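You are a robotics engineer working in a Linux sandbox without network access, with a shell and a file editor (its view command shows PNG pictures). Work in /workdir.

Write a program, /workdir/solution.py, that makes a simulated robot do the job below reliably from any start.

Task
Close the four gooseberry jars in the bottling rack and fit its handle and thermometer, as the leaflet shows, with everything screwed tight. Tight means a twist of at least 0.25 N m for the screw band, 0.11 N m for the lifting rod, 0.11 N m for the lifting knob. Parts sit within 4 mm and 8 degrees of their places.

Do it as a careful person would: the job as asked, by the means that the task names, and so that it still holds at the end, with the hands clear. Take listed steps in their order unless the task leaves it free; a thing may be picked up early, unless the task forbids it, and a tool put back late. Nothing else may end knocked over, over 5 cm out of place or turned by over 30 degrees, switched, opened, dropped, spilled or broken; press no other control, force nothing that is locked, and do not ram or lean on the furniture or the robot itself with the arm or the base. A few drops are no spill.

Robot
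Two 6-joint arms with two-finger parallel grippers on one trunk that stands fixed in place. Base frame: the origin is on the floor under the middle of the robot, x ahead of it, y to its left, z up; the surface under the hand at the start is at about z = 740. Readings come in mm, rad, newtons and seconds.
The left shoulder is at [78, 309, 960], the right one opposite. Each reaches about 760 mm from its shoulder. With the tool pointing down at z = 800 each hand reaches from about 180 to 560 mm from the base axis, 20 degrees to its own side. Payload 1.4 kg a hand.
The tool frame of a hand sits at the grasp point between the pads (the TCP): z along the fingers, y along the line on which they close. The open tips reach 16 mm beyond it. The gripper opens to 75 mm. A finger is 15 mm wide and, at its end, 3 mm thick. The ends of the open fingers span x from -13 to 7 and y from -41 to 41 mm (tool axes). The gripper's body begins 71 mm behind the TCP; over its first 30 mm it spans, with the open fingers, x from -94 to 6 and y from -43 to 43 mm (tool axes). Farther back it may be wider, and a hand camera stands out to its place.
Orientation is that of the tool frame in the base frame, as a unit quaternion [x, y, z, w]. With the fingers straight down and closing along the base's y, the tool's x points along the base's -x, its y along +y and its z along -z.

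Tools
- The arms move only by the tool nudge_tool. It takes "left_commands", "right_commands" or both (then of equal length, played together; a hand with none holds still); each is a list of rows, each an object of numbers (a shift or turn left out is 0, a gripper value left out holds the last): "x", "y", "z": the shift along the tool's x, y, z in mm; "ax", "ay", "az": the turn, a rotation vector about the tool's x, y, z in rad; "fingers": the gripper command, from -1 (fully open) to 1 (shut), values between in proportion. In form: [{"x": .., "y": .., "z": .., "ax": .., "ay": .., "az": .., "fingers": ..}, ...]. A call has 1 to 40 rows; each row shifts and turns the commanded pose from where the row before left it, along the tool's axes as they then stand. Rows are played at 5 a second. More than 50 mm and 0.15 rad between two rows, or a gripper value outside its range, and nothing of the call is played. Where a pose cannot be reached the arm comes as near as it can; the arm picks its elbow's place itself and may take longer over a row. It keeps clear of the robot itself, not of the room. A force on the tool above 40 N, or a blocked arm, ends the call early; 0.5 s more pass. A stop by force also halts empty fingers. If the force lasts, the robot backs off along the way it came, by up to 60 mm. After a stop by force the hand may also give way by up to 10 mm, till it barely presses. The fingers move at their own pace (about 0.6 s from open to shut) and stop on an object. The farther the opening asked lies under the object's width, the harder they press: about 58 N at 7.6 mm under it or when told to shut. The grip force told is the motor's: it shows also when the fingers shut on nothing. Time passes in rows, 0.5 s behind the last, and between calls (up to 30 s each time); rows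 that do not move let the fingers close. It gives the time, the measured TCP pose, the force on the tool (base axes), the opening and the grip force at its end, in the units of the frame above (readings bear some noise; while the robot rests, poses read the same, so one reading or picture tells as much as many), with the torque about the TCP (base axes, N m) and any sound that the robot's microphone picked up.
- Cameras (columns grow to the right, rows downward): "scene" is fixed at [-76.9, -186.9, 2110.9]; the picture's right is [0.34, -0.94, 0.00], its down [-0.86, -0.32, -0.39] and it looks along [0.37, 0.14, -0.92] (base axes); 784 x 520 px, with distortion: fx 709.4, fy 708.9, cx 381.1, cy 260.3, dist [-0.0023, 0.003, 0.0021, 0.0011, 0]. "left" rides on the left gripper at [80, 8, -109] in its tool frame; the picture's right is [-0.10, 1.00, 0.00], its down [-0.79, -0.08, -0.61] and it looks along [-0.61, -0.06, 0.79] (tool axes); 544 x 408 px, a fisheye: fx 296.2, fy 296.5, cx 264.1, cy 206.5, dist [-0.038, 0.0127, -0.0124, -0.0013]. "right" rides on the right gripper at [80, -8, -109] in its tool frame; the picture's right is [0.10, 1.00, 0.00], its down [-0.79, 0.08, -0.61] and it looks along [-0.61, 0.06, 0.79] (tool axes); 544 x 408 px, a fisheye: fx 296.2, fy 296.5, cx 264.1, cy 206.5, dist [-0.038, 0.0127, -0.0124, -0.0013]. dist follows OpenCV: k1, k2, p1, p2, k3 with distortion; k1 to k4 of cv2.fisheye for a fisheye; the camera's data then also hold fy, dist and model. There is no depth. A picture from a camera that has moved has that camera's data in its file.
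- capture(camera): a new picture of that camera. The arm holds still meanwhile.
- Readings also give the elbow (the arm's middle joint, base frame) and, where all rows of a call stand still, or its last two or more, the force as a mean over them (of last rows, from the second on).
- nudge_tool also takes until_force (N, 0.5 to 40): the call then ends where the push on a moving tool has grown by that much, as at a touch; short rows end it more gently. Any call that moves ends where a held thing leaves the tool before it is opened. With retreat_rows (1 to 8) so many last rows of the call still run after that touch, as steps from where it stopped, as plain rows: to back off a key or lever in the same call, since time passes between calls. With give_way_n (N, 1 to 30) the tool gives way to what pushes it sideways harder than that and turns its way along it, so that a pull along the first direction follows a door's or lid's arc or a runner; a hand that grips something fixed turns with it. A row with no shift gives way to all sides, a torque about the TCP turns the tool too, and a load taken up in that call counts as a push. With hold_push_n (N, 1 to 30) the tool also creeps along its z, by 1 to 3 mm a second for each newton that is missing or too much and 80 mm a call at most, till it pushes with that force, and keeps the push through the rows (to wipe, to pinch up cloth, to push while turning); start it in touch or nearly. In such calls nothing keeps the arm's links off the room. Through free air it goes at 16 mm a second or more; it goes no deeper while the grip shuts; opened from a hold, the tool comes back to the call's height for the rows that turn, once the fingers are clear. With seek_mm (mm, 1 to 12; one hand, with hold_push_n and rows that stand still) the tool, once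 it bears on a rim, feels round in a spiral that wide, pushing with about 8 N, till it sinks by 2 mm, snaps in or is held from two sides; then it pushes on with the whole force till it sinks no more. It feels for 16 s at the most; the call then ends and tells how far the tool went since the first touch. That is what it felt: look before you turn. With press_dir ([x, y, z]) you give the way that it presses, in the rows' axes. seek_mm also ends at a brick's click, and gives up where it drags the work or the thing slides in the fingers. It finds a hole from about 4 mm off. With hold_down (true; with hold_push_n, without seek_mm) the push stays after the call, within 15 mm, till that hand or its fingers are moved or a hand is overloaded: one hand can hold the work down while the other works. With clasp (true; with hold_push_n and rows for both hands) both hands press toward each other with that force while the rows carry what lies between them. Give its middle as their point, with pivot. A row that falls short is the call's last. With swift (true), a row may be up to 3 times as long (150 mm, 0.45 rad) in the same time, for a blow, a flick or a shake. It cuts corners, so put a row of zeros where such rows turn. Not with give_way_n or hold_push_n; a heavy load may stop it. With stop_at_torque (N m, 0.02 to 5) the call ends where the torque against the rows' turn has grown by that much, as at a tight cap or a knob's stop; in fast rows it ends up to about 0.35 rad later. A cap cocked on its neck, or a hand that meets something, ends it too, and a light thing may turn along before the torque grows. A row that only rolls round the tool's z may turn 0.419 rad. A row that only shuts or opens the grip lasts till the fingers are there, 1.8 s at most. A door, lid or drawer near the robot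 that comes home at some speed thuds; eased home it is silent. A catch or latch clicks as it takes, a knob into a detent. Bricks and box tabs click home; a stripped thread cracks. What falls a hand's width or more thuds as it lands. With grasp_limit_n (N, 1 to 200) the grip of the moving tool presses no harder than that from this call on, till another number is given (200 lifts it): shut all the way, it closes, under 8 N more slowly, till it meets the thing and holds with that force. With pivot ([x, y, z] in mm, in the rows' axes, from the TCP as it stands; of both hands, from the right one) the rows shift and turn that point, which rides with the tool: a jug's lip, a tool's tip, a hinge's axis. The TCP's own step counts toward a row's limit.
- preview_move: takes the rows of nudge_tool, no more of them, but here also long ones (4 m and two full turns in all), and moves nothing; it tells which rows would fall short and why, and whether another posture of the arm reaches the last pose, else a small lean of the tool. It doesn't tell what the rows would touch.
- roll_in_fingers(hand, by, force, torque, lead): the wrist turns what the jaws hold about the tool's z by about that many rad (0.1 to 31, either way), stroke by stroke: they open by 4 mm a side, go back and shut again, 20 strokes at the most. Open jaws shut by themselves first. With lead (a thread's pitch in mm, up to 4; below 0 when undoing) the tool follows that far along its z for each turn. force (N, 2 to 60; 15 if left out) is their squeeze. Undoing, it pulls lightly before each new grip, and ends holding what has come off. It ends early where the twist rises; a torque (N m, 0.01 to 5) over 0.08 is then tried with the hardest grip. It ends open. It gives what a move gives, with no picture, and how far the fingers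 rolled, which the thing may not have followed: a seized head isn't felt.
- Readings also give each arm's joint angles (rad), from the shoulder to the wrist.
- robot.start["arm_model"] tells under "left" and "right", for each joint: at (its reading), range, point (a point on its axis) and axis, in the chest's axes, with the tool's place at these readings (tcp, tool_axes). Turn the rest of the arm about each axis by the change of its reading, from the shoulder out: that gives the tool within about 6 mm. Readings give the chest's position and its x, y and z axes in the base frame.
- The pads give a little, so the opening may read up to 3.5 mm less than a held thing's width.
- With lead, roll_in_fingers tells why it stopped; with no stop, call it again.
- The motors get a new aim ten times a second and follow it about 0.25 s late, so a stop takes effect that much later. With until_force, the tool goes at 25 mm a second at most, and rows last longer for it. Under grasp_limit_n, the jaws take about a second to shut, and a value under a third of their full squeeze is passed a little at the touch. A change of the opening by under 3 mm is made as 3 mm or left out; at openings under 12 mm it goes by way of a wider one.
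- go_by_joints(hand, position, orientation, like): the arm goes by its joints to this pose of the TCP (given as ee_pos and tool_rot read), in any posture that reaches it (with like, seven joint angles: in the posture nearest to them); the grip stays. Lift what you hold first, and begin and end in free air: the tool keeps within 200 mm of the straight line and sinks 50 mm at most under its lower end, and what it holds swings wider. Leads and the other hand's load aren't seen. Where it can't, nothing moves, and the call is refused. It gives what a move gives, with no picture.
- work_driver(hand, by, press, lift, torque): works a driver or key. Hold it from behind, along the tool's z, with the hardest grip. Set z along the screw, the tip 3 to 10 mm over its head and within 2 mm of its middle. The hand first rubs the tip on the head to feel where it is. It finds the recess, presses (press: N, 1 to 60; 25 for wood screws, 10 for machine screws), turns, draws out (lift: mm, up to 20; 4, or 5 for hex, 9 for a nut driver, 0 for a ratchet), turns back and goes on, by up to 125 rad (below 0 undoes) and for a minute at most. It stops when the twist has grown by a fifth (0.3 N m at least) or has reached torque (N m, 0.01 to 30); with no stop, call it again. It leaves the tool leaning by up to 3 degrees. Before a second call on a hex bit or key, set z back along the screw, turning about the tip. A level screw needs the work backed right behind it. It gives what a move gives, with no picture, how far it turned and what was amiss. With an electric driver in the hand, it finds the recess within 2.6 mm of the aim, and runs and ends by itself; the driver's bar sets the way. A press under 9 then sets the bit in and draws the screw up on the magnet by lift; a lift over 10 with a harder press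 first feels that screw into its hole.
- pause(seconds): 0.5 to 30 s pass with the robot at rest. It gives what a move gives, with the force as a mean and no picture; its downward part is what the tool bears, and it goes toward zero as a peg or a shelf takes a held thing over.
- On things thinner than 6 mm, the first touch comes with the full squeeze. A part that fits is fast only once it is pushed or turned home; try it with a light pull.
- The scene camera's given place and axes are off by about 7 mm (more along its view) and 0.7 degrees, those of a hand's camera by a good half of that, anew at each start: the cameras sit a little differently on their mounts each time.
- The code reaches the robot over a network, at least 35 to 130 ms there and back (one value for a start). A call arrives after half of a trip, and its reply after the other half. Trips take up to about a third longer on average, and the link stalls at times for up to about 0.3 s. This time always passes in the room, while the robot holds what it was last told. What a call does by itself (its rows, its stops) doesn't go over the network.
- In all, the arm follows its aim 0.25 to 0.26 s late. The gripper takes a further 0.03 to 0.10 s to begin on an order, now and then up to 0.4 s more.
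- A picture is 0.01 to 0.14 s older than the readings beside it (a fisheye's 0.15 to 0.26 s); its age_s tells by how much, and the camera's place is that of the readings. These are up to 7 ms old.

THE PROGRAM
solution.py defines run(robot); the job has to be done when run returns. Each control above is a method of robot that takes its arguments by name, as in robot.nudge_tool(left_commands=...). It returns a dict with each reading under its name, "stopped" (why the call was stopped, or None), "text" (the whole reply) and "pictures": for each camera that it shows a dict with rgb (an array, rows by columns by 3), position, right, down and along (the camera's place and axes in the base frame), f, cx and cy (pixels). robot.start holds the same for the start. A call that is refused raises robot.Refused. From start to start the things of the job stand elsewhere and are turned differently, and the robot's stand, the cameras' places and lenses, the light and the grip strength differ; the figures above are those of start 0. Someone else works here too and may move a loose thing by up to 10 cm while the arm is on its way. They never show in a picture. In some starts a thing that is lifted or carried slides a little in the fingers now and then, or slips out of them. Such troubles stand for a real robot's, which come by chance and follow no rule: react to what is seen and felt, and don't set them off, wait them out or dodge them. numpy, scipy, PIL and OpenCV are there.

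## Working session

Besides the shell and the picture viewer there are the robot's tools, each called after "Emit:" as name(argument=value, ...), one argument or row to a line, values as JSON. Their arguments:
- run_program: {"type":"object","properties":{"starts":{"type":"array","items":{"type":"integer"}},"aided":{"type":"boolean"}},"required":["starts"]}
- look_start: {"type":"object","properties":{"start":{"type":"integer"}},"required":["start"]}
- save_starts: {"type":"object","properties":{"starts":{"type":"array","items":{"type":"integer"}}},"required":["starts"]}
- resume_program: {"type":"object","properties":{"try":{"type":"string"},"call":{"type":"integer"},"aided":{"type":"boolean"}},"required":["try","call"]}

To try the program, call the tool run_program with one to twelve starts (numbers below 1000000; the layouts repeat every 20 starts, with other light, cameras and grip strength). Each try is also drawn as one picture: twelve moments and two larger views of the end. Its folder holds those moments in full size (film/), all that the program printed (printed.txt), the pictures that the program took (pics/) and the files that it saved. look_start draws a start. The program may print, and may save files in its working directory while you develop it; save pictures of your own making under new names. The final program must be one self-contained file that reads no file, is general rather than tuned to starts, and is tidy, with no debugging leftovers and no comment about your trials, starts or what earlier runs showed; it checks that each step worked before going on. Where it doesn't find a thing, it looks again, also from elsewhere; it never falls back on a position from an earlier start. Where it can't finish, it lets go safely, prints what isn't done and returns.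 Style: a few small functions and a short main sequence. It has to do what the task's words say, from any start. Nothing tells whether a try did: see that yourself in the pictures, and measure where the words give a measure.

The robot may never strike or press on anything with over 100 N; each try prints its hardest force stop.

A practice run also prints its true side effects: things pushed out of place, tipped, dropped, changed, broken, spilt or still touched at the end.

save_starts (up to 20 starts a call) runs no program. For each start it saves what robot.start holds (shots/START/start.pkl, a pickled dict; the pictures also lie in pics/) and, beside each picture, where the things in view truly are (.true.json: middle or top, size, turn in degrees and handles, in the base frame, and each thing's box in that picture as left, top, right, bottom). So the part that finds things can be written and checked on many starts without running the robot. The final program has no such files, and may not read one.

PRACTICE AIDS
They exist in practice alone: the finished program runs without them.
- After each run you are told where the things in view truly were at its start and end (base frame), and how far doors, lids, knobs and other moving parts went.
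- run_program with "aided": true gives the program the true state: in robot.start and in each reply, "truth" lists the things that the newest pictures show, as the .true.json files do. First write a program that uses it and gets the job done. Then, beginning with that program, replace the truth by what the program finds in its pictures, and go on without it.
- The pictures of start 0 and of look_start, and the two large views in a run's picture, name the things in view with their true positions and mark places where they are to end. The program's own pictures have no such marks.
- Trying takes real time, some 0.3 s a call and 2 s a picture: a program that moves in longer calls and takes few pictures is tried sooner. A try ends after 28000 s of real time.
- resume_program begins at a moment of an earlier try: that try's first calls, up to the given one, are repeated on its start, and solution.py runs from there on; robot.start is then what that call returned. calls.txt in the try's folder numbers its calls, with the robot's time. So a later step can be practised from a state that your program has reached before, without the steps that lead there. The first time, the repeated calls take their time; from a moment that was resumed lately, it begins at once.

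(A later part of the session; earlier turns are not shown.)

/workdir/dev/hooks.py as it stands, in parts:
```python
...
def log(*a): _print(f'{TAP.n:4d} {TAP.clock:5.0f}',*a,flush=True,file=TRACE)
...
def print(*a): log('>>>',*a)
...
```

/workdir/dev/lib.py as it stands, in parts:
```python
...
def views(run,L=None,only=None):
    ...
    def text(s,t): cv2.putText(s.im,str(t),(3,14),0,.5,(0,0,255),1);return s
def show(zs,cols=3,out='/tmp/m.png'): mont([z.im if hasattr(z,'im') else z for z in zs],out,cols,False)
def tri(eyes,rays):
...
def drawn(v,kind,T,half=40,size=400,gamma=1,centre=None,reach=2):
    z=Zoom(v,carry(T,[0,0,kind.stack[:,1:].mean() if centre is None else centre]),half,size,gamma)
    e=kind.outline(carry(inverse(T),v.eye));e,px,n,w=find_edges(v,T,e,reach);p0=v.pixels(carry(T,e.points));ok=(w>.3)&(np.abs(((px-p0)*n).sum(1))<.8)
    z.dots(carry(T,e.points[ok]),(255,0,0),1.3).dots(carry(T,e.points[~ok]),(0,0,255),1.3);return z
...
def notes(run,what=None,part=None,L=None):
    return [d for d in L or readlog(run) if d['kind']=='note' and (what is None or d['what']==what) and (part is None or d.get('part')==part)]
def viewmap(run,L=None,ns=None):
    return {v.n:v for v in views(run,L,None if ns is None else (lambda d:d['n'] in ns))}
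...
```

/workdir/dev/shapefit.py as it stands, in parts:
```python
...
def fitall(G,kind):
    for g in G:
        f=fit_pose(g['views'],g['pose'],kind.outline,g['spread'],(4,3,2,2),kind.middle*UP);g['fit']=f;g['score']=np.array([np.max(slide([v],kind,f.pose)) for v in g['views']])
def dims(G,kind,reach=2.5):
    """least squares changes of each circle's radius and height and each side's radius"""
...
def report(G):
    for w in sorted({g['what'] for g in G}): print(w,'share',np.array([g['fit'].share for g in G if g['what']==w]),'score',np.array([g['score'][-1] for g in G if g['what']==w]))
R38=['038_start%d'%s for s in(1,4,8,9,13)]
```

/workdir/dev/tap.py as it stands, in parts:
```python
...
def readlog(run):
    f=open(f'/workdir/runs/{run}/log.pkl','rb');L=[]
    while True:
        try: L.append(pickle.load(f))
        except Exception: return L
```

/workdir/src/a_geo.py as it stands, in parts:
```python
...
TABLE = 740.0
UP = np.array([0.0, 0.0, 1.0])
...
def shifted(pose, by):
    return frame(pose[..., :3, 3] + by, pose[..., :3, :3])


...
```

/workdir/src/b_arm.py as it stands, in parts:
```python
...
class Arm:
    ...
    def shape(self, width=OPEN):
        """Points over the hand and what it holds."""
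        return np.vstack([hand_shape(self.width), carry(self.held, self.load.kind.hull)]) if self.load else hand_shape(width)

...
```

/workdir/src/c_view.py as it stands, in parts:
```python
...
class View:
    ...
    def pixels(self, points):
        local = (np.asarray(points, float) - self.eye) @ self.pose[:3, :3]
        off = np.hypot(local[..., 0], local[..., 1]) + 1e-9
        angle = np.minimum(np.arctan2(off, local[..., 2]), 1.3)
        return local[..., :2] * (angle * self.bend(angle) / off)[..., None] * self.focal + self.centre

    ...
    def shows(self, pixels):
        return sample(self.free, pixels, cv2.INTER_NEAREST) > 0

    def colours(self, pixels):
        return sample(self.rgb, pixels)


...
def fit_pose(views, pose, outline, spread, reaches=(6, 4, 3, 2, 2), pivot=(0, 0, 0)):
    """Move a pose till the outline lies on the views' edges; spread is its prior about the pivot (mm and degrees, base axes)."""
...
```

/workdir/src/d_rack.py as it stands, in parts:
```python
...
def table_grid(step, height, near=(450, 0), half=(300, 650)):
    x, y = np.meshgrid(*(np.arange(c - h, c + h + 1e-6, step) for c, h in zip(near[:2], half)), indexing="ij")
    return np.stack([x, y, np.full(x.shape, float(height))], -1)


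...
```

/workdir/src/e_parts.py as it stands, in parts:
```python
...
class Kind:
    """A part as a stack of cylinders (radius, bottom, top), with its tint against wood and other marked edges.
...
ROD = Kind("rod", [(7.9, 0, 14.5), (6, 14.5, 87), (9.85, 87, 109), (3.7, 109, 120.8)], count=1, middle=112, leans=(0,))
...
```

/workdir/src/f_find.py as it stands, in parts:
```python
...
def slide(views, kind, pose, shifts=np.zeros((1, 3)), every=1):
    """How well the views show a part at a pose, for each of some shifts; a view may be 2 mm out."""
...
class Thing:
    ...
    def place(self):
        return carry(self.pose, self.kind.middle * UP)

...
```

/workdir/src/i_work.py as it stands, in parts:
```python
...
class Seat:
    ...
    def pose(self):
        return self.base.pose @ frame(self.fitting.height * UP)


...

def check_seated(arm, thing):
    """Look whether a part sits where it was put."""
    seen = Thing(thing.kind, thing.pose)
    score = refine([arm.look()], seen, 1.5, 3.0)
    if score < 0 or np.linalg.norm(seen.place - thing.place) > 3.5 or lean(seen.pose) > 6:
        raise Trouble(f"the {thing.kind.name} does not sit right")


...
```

```bash
cd /workdir
cat > /tmp/a.py <<'EOF'
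from shapefit import *
S=Kind('stud',[(8,6,21),(3.7,21,33)],middle=25);G=[];Z=[]
for run in R38:
    L=readlog(run);st=notes(run,'state',L=L);rack=st[0]['rack']
    N=[d for d in notes(run,'refine','jar',L=L) if d['by']=='check_seated']+notes(run,'load','rod',L=L)[1:2]
    V=viewmap(run,L,{n for d in N for n in d['views']})
    vs=[v for v in V.values() if v.shows(v.pixels(rack[:3,3]+25*UP))]
    if len(vs)>1: G.append(dict(views=vs,pose=rack,what='x',spread=[1.5,1.5,.3,.01,.01,.01]))
    # rod after tightening
    N=[d for d in notes(run,'refine','rod',L=L) if d['by']=='check_seated'][1:]+notes(run,'load','knob',L=L)[1:2]
    if len(N)>1:
        V=list(viewmap(run,L,{n for d in N for n in d['views']}).values())
        sc=slide(V,ROD,rack,np.outer(np.arange(14,30),UP));print(run,'rod z',14+sc.argmax(),sc, fit_pose(V,shifted(rack,(14+sc.argmax())*UP),ROD.outline,[1,1,3,.1,.1,.1]).pose[:3,3]-rack[:3,3])
fitall(G,S);report(G);dims(G,S)
Z=[drawn(v,S,g['fit'].pose,24,300,.8,20) for g in G for v in g['views'][-2:]][:4]
# table map
run='038_start8';L=readlog(run);V=views(run,L,lambda d:d['n']<=66);st=notes(run,'state',L=L)[0]
for v in V:
    a=st['arms'][v.side];v.chain.errors=a['errors'];v.chain.seat=a['seat'];v.place()
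grid=table_grid(3,TABLE+5,(430,0),(190,520));tot=0;w=.01
for v in V:
    px=v.pixels(grid);tr=cv2.erode(np.float32(v.shows(px)),None,iterations=4)*(300/np.linalg.norm(grid-v.eye,axis=2))**3
    c=cv2.GaussianBlur(np.log(v.colours(px)+20),(0,0),1.5);g=np.sqrt(sum((cv2.Sobel(c,-1,1-k,k)**2).sum(2) for k in(0,1)))/8
    tot=tot+tr*g;w=w+tr
m=tot/w;print(np.percentile(m,[10,30,50,70,90]))
im=cv2.resize(np.uint8(np.clip(m/np.median(m)*60,0,255))[::-1,::-1],None,fx=3.4,fy=3.4);im=cv2.cvtColor(im,cv2.COLOR_GRAY2BGR)
top=np.hstack([z.im for z in Z]);W=max(top.shape[1],im.shape[1]);pad=lambda a:np.pad(a,((0,0),(0,W-a.shape[1]),(0,0)))
cv2.imwrite('/tmp/m.png',np.vstack([pad(top),pad(im)]))
EOF
dev/py /tmp/a.py
```

```text
038_start4 rod z 29 [0.11 0.11 0.11 0.11 0.11 0.11 0.11 0.11 0.1  0.11 0.11 0.12 0.13 0.14 0.14 0.14] [ 0.27  0.81 27.58]
038_start8 rod z 27 [0.07 0.08 0.08 0.09 0.09 0.09 0.09 0.09 0.09 0.09 0.1  0.1  0.1  0.1  0.1  0.1 ] [-0.35  1.31 27.31]
038_start9 rod z 19 [0.11 0.11 0.12 0.12 0.12 0.12 0.12 0.12 0.12 0.11 0.11 0.11 0.11 0.1  0.1  0.09] [ 1.42  0.55 19.55]
038_start13 rod z 27 [0.03 0.04 0.04 0.05 0.05 0.05 0.06 0.06 0.06 0.06 0.06 0.06 0.06 0.07 0.06 0.05] [ 0.39  0.93 26.45]
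x share [0.54 0.57 0.42] score [0.34 0.24 0.02]
(3.7, 21.0)      n    82 met 0.56 r 3.89±0.22 z 20.73±0.56
(3.7, 33.0)      n   143 met 0.58 r 3.19±0.14 z 32.89±0.32
(3.7, 'side')    n    66 met 0.54 r 3.85±0.18 
(8.0, 21.0)      n   192 met 0.65 r 8.19±0.10 z 19.54±0.35
(8.0, 6.0)       n   113 met 0.54 r 7.76±0.23 z 6.24±0.61
(8.0, 'side')    n    66 met 0.55 r 7.84±0.18 
[0.01 0.02 0.04 0.09 0.18]
```

View /tmp/m.png

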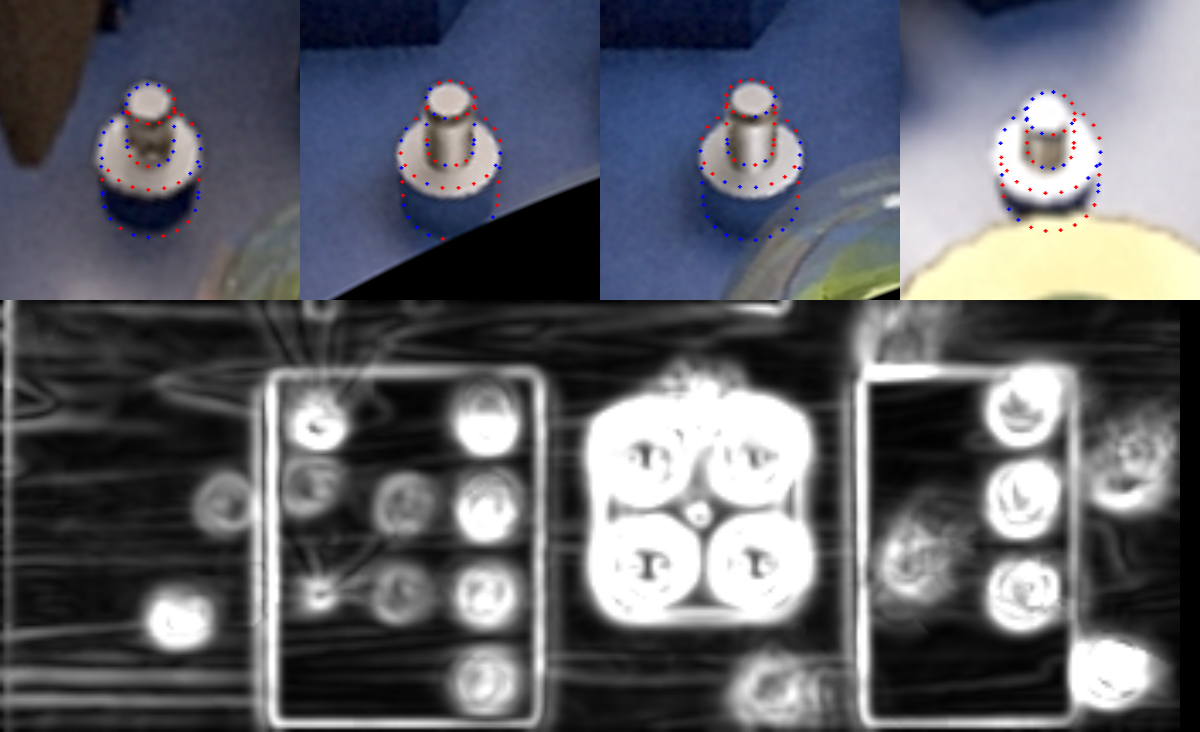

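```bash
cd /workdir && wc -l src/*.py dev/*.py
```

```text
    93 src/a_geo.py
   248 src/b_arm.py
    69 src/c_hand.py
   164 src/c_view.py
   193 src/d_rack.py
    89 src/e_parts.py
   168 src/f_find.py
   133 src/g_plan.py
   176 src/h_look.py
   242 src/i_work.py
    62 src/j_job.py
    17 dev/caldata.py
    37 dev/cam.py
    41 dev/data.py
    18 dev/datascript.py
    16 dev/det.py
    45 dev/errfit.py
   115 dev/exp.py
    24 dev/fric.py
     4 dev/hand.py
   120 dev/hooks.py
    49 dev/kin.py
    84 dev/lib.py
    20 dev/mont.py
    29 dev/plan0.py
    82 dev/rackfit.py
    25 dev/rig.py
    72 dev/sfm.py
    42 dev/shapefit.py
     9 dev/sub.py
    23 dev/tap.py
  2509 total
```

```bash
cd /workdir && cat src/a_geo.py src/b_arm.py
```

```text
import copy
import functools
import itertools

import cv2
import numpy as np
from scipy.ndimage import maximum_filter
from scipy.optimize import least_squares
from scipy.spatial.transform import Rotation

TABLE = 740.0
UP = np.array([0.0, 0.0, 1.0])


class Trouble(Exception):
    """A step did not work."""


# ---------------------------------------------------------------- geometry

def unit(v):
    return v / (np.linalg.norm(v, axis=-1, keepdims=True) + 1e-12)


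def turn(vector):
    """Rotation matrix of a rotation vector."""
    return cv2.Rodrigues(np.asarray(vector, float))[0]


def turn_of(matrix):
    """Rotation vector of a rotation matrix."""
    return Rotation.from_matrix(matrix[:3, :3]).as_rotvec()


def frame(place=(0, 0, 0), axes=np.eye(3)):
    """One pose or many, from places and axes."""
    pose = np.zeros(np.broadcast_shapes(np.shape(place)[:-1], np.shape(axes)[:-2]) + (4, 4))
    pose[..., :3, :3], pose[..., :3, 3], pose[..., 3, 3] = axes, place, 1
    return pose


def spin(degrees):
    return turn([0, 0, np.radians(degrees)])


def carry(pose, points):
    return np.asarray(points, float) @ pose[:3, :3].T + pose[:3, 3]


def inverse(pose):
    return frame(-pose[:3, :3].T @ pose[:3, 3], pose[:3, :3].T)


def shifted(pose, by):
    return frame(pose[..., :3, 3] + by, pose[..., :3, :3])


def nudged(pose, step):
    """The pose shifted by step[:3] and turned about itself by step[3:], in base axes."""
    return frame(pose[:3, 3] + step[:3], turn(step[3:]) @ pose[:3, :3])


def gap(a, b):
    """The step that takes pose a to pose b."""
    return np.r_[b[:3, 3] - a[:3, 3], turn_of(b[:3, :3] @ a[:3, :3].T)]


def squared(axes):
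    u, _, vt = np.linalg.svd(np.asarray(axes, float))
    return u @ vt


def heading(pose):
    return np.degrees(np.arctan2(pose[1, 0], pose[0, 0]))


def lean(pose):
    return np.degrees(np.arccos(np.clip(pose[2, 2], -1, 1)))


def wrapped(degrees, period=360):
    return (degrees + period / 2) % period - period / 2


def pointing(yaw, pitch=0.0):
    """Tool axes: fingers down, tipped forward by pitch, the whole turned by yaw (degrees)."""
    return spin(yaw) @ turn([0, -np.radians(pitch), 0]) @ np.diag([-1.0, 1.0, -1.0])


def compass(count, offset=0.0):
    """Level unit vectors all round."""
    angles = np.radians(offset) + np.arange(count) * 2 * np.pi / count
    return np.c_[np.cos(angles), np.sin(angles), np.zeros(count)]


# ---------------------------------------------------------------- arms

JOINTS = [0, 1, 3, 4, 5, 6]
PLAY = np.radians([0.14, 0.02, 0.02, 0.02, 0.05, 0.02])
DRAG = np.array([1.5, 4, 2, 1.5, 1.5, 1.5]) * 1e-3
STILL = np.array([1.2, 1.5, 2.5, 4, 4, 4]) * 1e-3
ROW_KEYS = ("x", "y", "z", "ax", "ay", "az")
OPEN = 75.0

# A chain's errors: joint offsets, the camera's seat, the joints' give under weight, a shift of the whole.
ERROR_MEAN = np.r_[np.radians([0, -1.35, 0, 0, 0, 0]), np.zeros(6), np.radians([0.08, 0.09, 0.52, 0.62]), np.zeros(3)]
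ERROR_SPREAD = np.r_[np.radians([0.6, 0.6, 0.6, 3, 2, 2.7]), [0.3] * 3, np.radians([0.22] * 3),
                     np.radians([0.02, 0.03, 0.06, 0.08]), [6.0] * 3]
TIPS = np.array([3.0, 0, 10])


def turns(axis, angles):
    """Rotation matrices about one axis."""
    cross = np.cross(np.eye(3), axis)
    angles = np.asarray(angles)[..., None, None]
    return np.eye(3) + np.sin(angles) * cross + (1 - np.cos(angles)) * (cross @ cross)


def angle_about(axis, a, b):
    return np.arctan2(np.cross(a, b) @ axis, (a * b).sum(-1) - (a @ axis) * (b @ axis))


def apply(matrices, vectors):
    return (matrices @ vectors[..., None])[..., 0]


class Chain:
    """An arm's kinematics, as read and as they truly are."""

    def __init__(self, start, side):
        model, chest = start["arm_model"][side], np.array(start["chest position"])
        self.rest = np.array(model["at"])[JOINTS]
        self.low, self.high = np.array(model["range"])[JOINTS].T
        self.points = np.array(model["point"])[JOINTS] + chest
        self.axes = unit(np.array(model["axis"])[JOINTS])
        self.tool = frame(model["tcp"] + chest, squared(np.transpose(model["tool_axes"])))
        self.seat = self.mount = inverse(self.tool) @ camera_pose(start["pictures"][side])
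        self.wrist = self.points[4] + self.axes[4] * ((self.points[5] - self.points[4]) @ self.axes[4])
        self.errors = ERROR_MEAN.copy()

    def links(self, angles):
        """Tool poses, and each joint's place and axis, for one or many postures."""
        axes, origin = np.eye(3), np.zeros(3)
        places, lines = [], []
        for j, (point, axis) in enumerate(zip(self.points, self.axes)):
            place = origin + axes @ point
            axes = axes @ turns(axis, angles[..., j] - self.rest[j])
            origin = place - axes @ point
            places.append(origin + axes @ point)
            lines.append(axes @ axis)
        return frame(origin, axes) @ self.tool, np.stack(places, -2), np.stack(lines, -2)

    def solve(self, poses):
        """Joint angles for one or many tool poses, and how far they keep from their ends (below 0: out of reach)."""
        moved = poses @ inverse(self.tool)
        base, shoulder, elbow, hinge = self.points[:4]
        first, side, fifth, sixth = self.axes[[0, 1, 4, 5]]
        wrist = apply(moved[..., :3, :3], self.wrist) + moved[..., :3, 3]
        swing = angle_about(first, self.wrist - base, wrist - base)
        back = turns(first, -swing)
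        wrist, axes = apply(back, wrist - base) + base, back @ moved[..., :3, :3]
        sway = np.arcsin(np.clip((axes @ sixth) @ side, -1, 1)) - np.arcsin(sixth @ side)
        sway = sway * np.sign(np.cross(fifth, sixth) @ side)
        pitch = angle_about(side, turns(fifth, sway) @ sixth, axes @ sixth)
        roll = angle_about(sixth, fifth, (turns(fifth, -sway) @ turns(side, -pitch) @ axes) @ fifth)
        span = wrist - turns(side, pitch) @ (self.wrist - hinge) - shoulder
        upper, fore = elbow - shoulder, hinge - elbow
        cosine = ((span * span).sum(-1) - upper @ upper - fore @ fore) / (2 * np.sqrt((upper @ upper) * (fore @ fore)))
        bend = np.arccos(np.clip(cosine, -1, 1)) - angle_about(side, upper, fore)
        lift = angle_about(side, upper + turns(side, bend) @ fore, span)
        angles = self.rest + np.stack([swing, lift, bend, pitch - lift - bend, sway, roll], -1)
        angles = wrapped(angles - (self.low + self.high) / 2, 2 * np.pi) + (self.low + self.high) / 2
        room = np.minimum(angles - self.low, self.high - angles).min(-1)
        return angles, np.minimum(room, 5 * (0.985 - cosine))

    def twist(self, angles, errors):
        """How far the joints truly stand from their readings."""
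        tool, places, lines = self.links(angles)
        centres = np.concatenate([(places[..., 1:3, :] + places[..., 2:4, :]) / 2, places[..., 4:, :],
                                  (tool @ [-40, 0, -110, 1])[..., None, :3]], -2)
        weights = np.array([15, 14, 4.5, 4, 8]) * 1e-3
        twist = np.zeros(angles.shape) + errors[:6]
        for j in range(1, 5):
            lever = weights[j - 1:] @ (centres[..., j - 1:, :] - places[..., j:j + 1, :])
            twist[..., j] += errors[11 + j] * (np.cross(UP, lever) * lines[..., j, :]).sum(-1)
        return twist

    def shift(self, errors):
        """The readings are about right where the hand works, whatever the joints' offsets."""
        return errors[16:] + self.tool[:3, 3] - self.links(self.rest + self.twist(self.rest, errors))[0][:3, 3]

    def true_tool(self, angles, errors=None):
        errors = self.errors if errors is None else errors
        return shifted(self.links(angles + self.twist(angles, errors))[0], self.shift(errors))

    def true_mount(self, errors=None):
        return nudged(frame(TIPS), (self.errors if errors is None else errors)[6:12]) @ shifted(self.seat, -TIPS)

    def readings_for(self, poses):
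        """The joint readings at which the tool truly has these poses, and the room left to the joints' ends."""
        angles = self.solve(shifted(poses, -self.shift(self.errors)))[0]
        angles = angles - self.twist(angles, self.errors)
        reached = np.abs(self.true_tool(angles) - poses)[..., :3, 3].max(-1) < 1
        return angles, np.where(reached, self.solve(self.links(angles)[0])[1], -1)


def line(start, end, step=30.0, swing=6.0):
    """Poses along a straight move, at most step mm and swing degrees apart."""
    whole = gap(start, end)
    count = int(max(np.linalg.norm(whole[:3]) / step, np.degrees(np.linalg.norm(whole[3:])) / swing)) + 1
    return np.array([nudged(start, whole * (i + 1) / count) for i in range(count)])


def grip_command(width):
    return float(np.clip(1 - 2 * width / OPEN, -1, 1))


class Arm:
    """One arm, moved and read in true poses. Its aim leads the joints by their sag and their drag."""

    def __init__(self, robot, side):
        self.robot, self.side, self.chain = robot, side, Chain(robot.start, side)
        self.angles, self.slack, self.sag, self.way = self.chain.rest, np.zeros(6), np.zeros(6), np.zeros(6)
        self.load = self.hold = self.held = None
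        self.note(robot.start)
        self.aim = self.read

    def note(self, reply):
        self.reply = reply
        self.width, self.force, self.torque, self.squeeze = (
            np.array(reply[f"{self.side}_{k}"]) for k in ("gripper_width", "contact_force", "ft_torque", "grasp_force"))
        self.note_pose(frame(reply[self.side + "_ee_pos"], Rotation.from_quat(reply[self.side + "_tool_rot"]).as_matrix()))

    def note_pose(self, read):
        self.read = read
        self.pass_by(self.chain.solve(read)[0])

    def pass_by(self, angles):
        """Follow the play in the gears as the motors go to new angles."""
        self.slack = np.clip(self.slack - (angles - self.angles), -PLAY, PLAY)
        self.angles = angles

    @property
    def pose(self):
        return self.chain.true_tool(self.angles + self.slack)

    def send(self, rows, **options):
        """Play rows; where the robot has moved the aim itself, take the aim anew from the readings."""
        self.note(self.robot.nudge_tool(**{self.side + "_commands": rows}, **options))
        halted = bool(self.reply["stopped"]) or "out of reach" in self.reply["text"]
        if halted or {"hold_push_n", "give_way_n"} & set(options):
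            self.aim = self.read
        return not halted

    def rows_to(self, goals):
        rows = []
        for goal in goals:
            for pose in line(self.aim, goal, 49, 8.4):
                step = inverse(self.aim) @ pose
                rows.append(dict(zip(ROW_KEYS, np.r_[step[:3, 3], turn_of(step)].tolist())))
                self.aim = pose
        return rows

    def follow_angles(self, postures, width=None, rest=0, **options):
        """Go through postures, a row each; False if the robot stopped short."""
        aims = []
        for last, posture in zip([self.angles + self.slack, *postures], postures):
            self.way = np.where(np.abs(posture - last) > STILL, np.sign(posture - last), self.way)
            aims.append(posture + self.sag + self.way * (DRAG + PLAY))
        rows = self.rows_to(self.chain.links(np.array(aims))[0]) + [{"x": 0.0} for _ in range(rest)]
        if width is not None:
            rows[0]["fingers"] = grip_command(width)
        for angles in postures[:-1] if np.abs(postures[-1] - self.angles).max() > 0.1 else ():
            self.pass_by(angles)
        return all(self.send(rows[i:i + 40], **options) for i in range(0, len(rows), 40))

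    def postures(self, poses):
        angles, room = self.chain.readings_for(np.asarray(poses))
        if room.min() < -0.02:
            raise Trouble(f"the {self.side} hand cannot reach {np.round(poses[-1][:3, 3])}")
        return angles

    def follow(self, poses, **options):
        return self.follow_angles(self.postures(poses), **options)

    def glide(self, pose, step=30.0, **options):
        """Move in a straight line."""
        return self.follow(line(self.pose, pose, step), **options)

    def swing_path(self, start, end):
        """Postures from one to another, easing in and out."""
        poses = self.chain.links(np.linspace(start, end, 5))[0]
        steps = np.array([gap(a, b) for a, b in zip(poses, poses[1:])])
        count = int(max(np.linalg.norm(steps[:, :3], axis=1).sum() / 36, np.linalg.norm(steps[:, 3:], axis=1).sum() / 0.115)) + 2
        pace = np.minimum(np.minimum(np.arange(count) + 0.6, count - 0.4 - np.arange(count)), 1.5)
        return start + np.cumsum(pace)[:, None] / pace.sum() * (end - start)

    def swing(self, pose, **options):
        """Move by the joints."""
        return self.follow_angles(self.swing_path(self.angles, self.postures([pose])[0]), **options)

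    def trim(self):
        """In free air: learn the sag from how far the joints trail their aim."""
        trail = self.chain.solve(self.aim)[0] - self.angles - self.slack - self.way * (DRAG + PLAY)
        self.sag = np.clip((self.sag + trail) / 2, -0.03, 0.03)

    def settle(self, pose, within=0.7, tries=5):
        """Correct the aim till the hand rests at a pose in free air; small errors of the wrist are left to the big joints."""
        for _ in range(tries):
            miss = gap(self.pose, pose)
            if np.linalg.norm(miss[:3]) < within and np.linalg.norm(miss[3:]) < 0.015:
                break
            self.trim()
            now = self.angles + self.slack
            tool, places, lines = self.chain.links(now)
            sweep = np.cross(lines, tool[:3, 3] - places).T
            move = self.postures([pose])[0] - now
            spared = np.where(np.abs(move[3:]) < 0.006, move[3:], 0)
            self.follow_angles([now + move + np.r_[np.linalg.solve(sweep[:, :3], sweep[:, 3:] @ spared), -spared]], rest=1)

    def lower(self, poses):
        """Go through poses in free air and correct the aim at each: joints that are on the move follow best."""
        for pose in poses:
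            self.trim()
            self.glide(pose, step=7, rest=1)
        self.trim()

    def shape(self, width=OPEN):
        """Points over the hand and what it holds."""
        return np.vstack([hand_shape(self.width), carry(self.held, self.load.kind.hull)]) if self.load else hand_shape(width)

    def grip(self, width, **options):
        """Set the fingers and wait for them."""
        self.send([{"fingers": grip_command(width)}, {"x": 0.0}], **options)

    def look(self):
        picture = self.robot.capture(camera=self.side)["pictures"][self.side]
        self.note_pose(camera_pose(picture) @ inverse(self.chain.mount))
        view = View(picture, self.chain, self.angles + self.slack)
        hide_hand(view, self.width)
        return view
```

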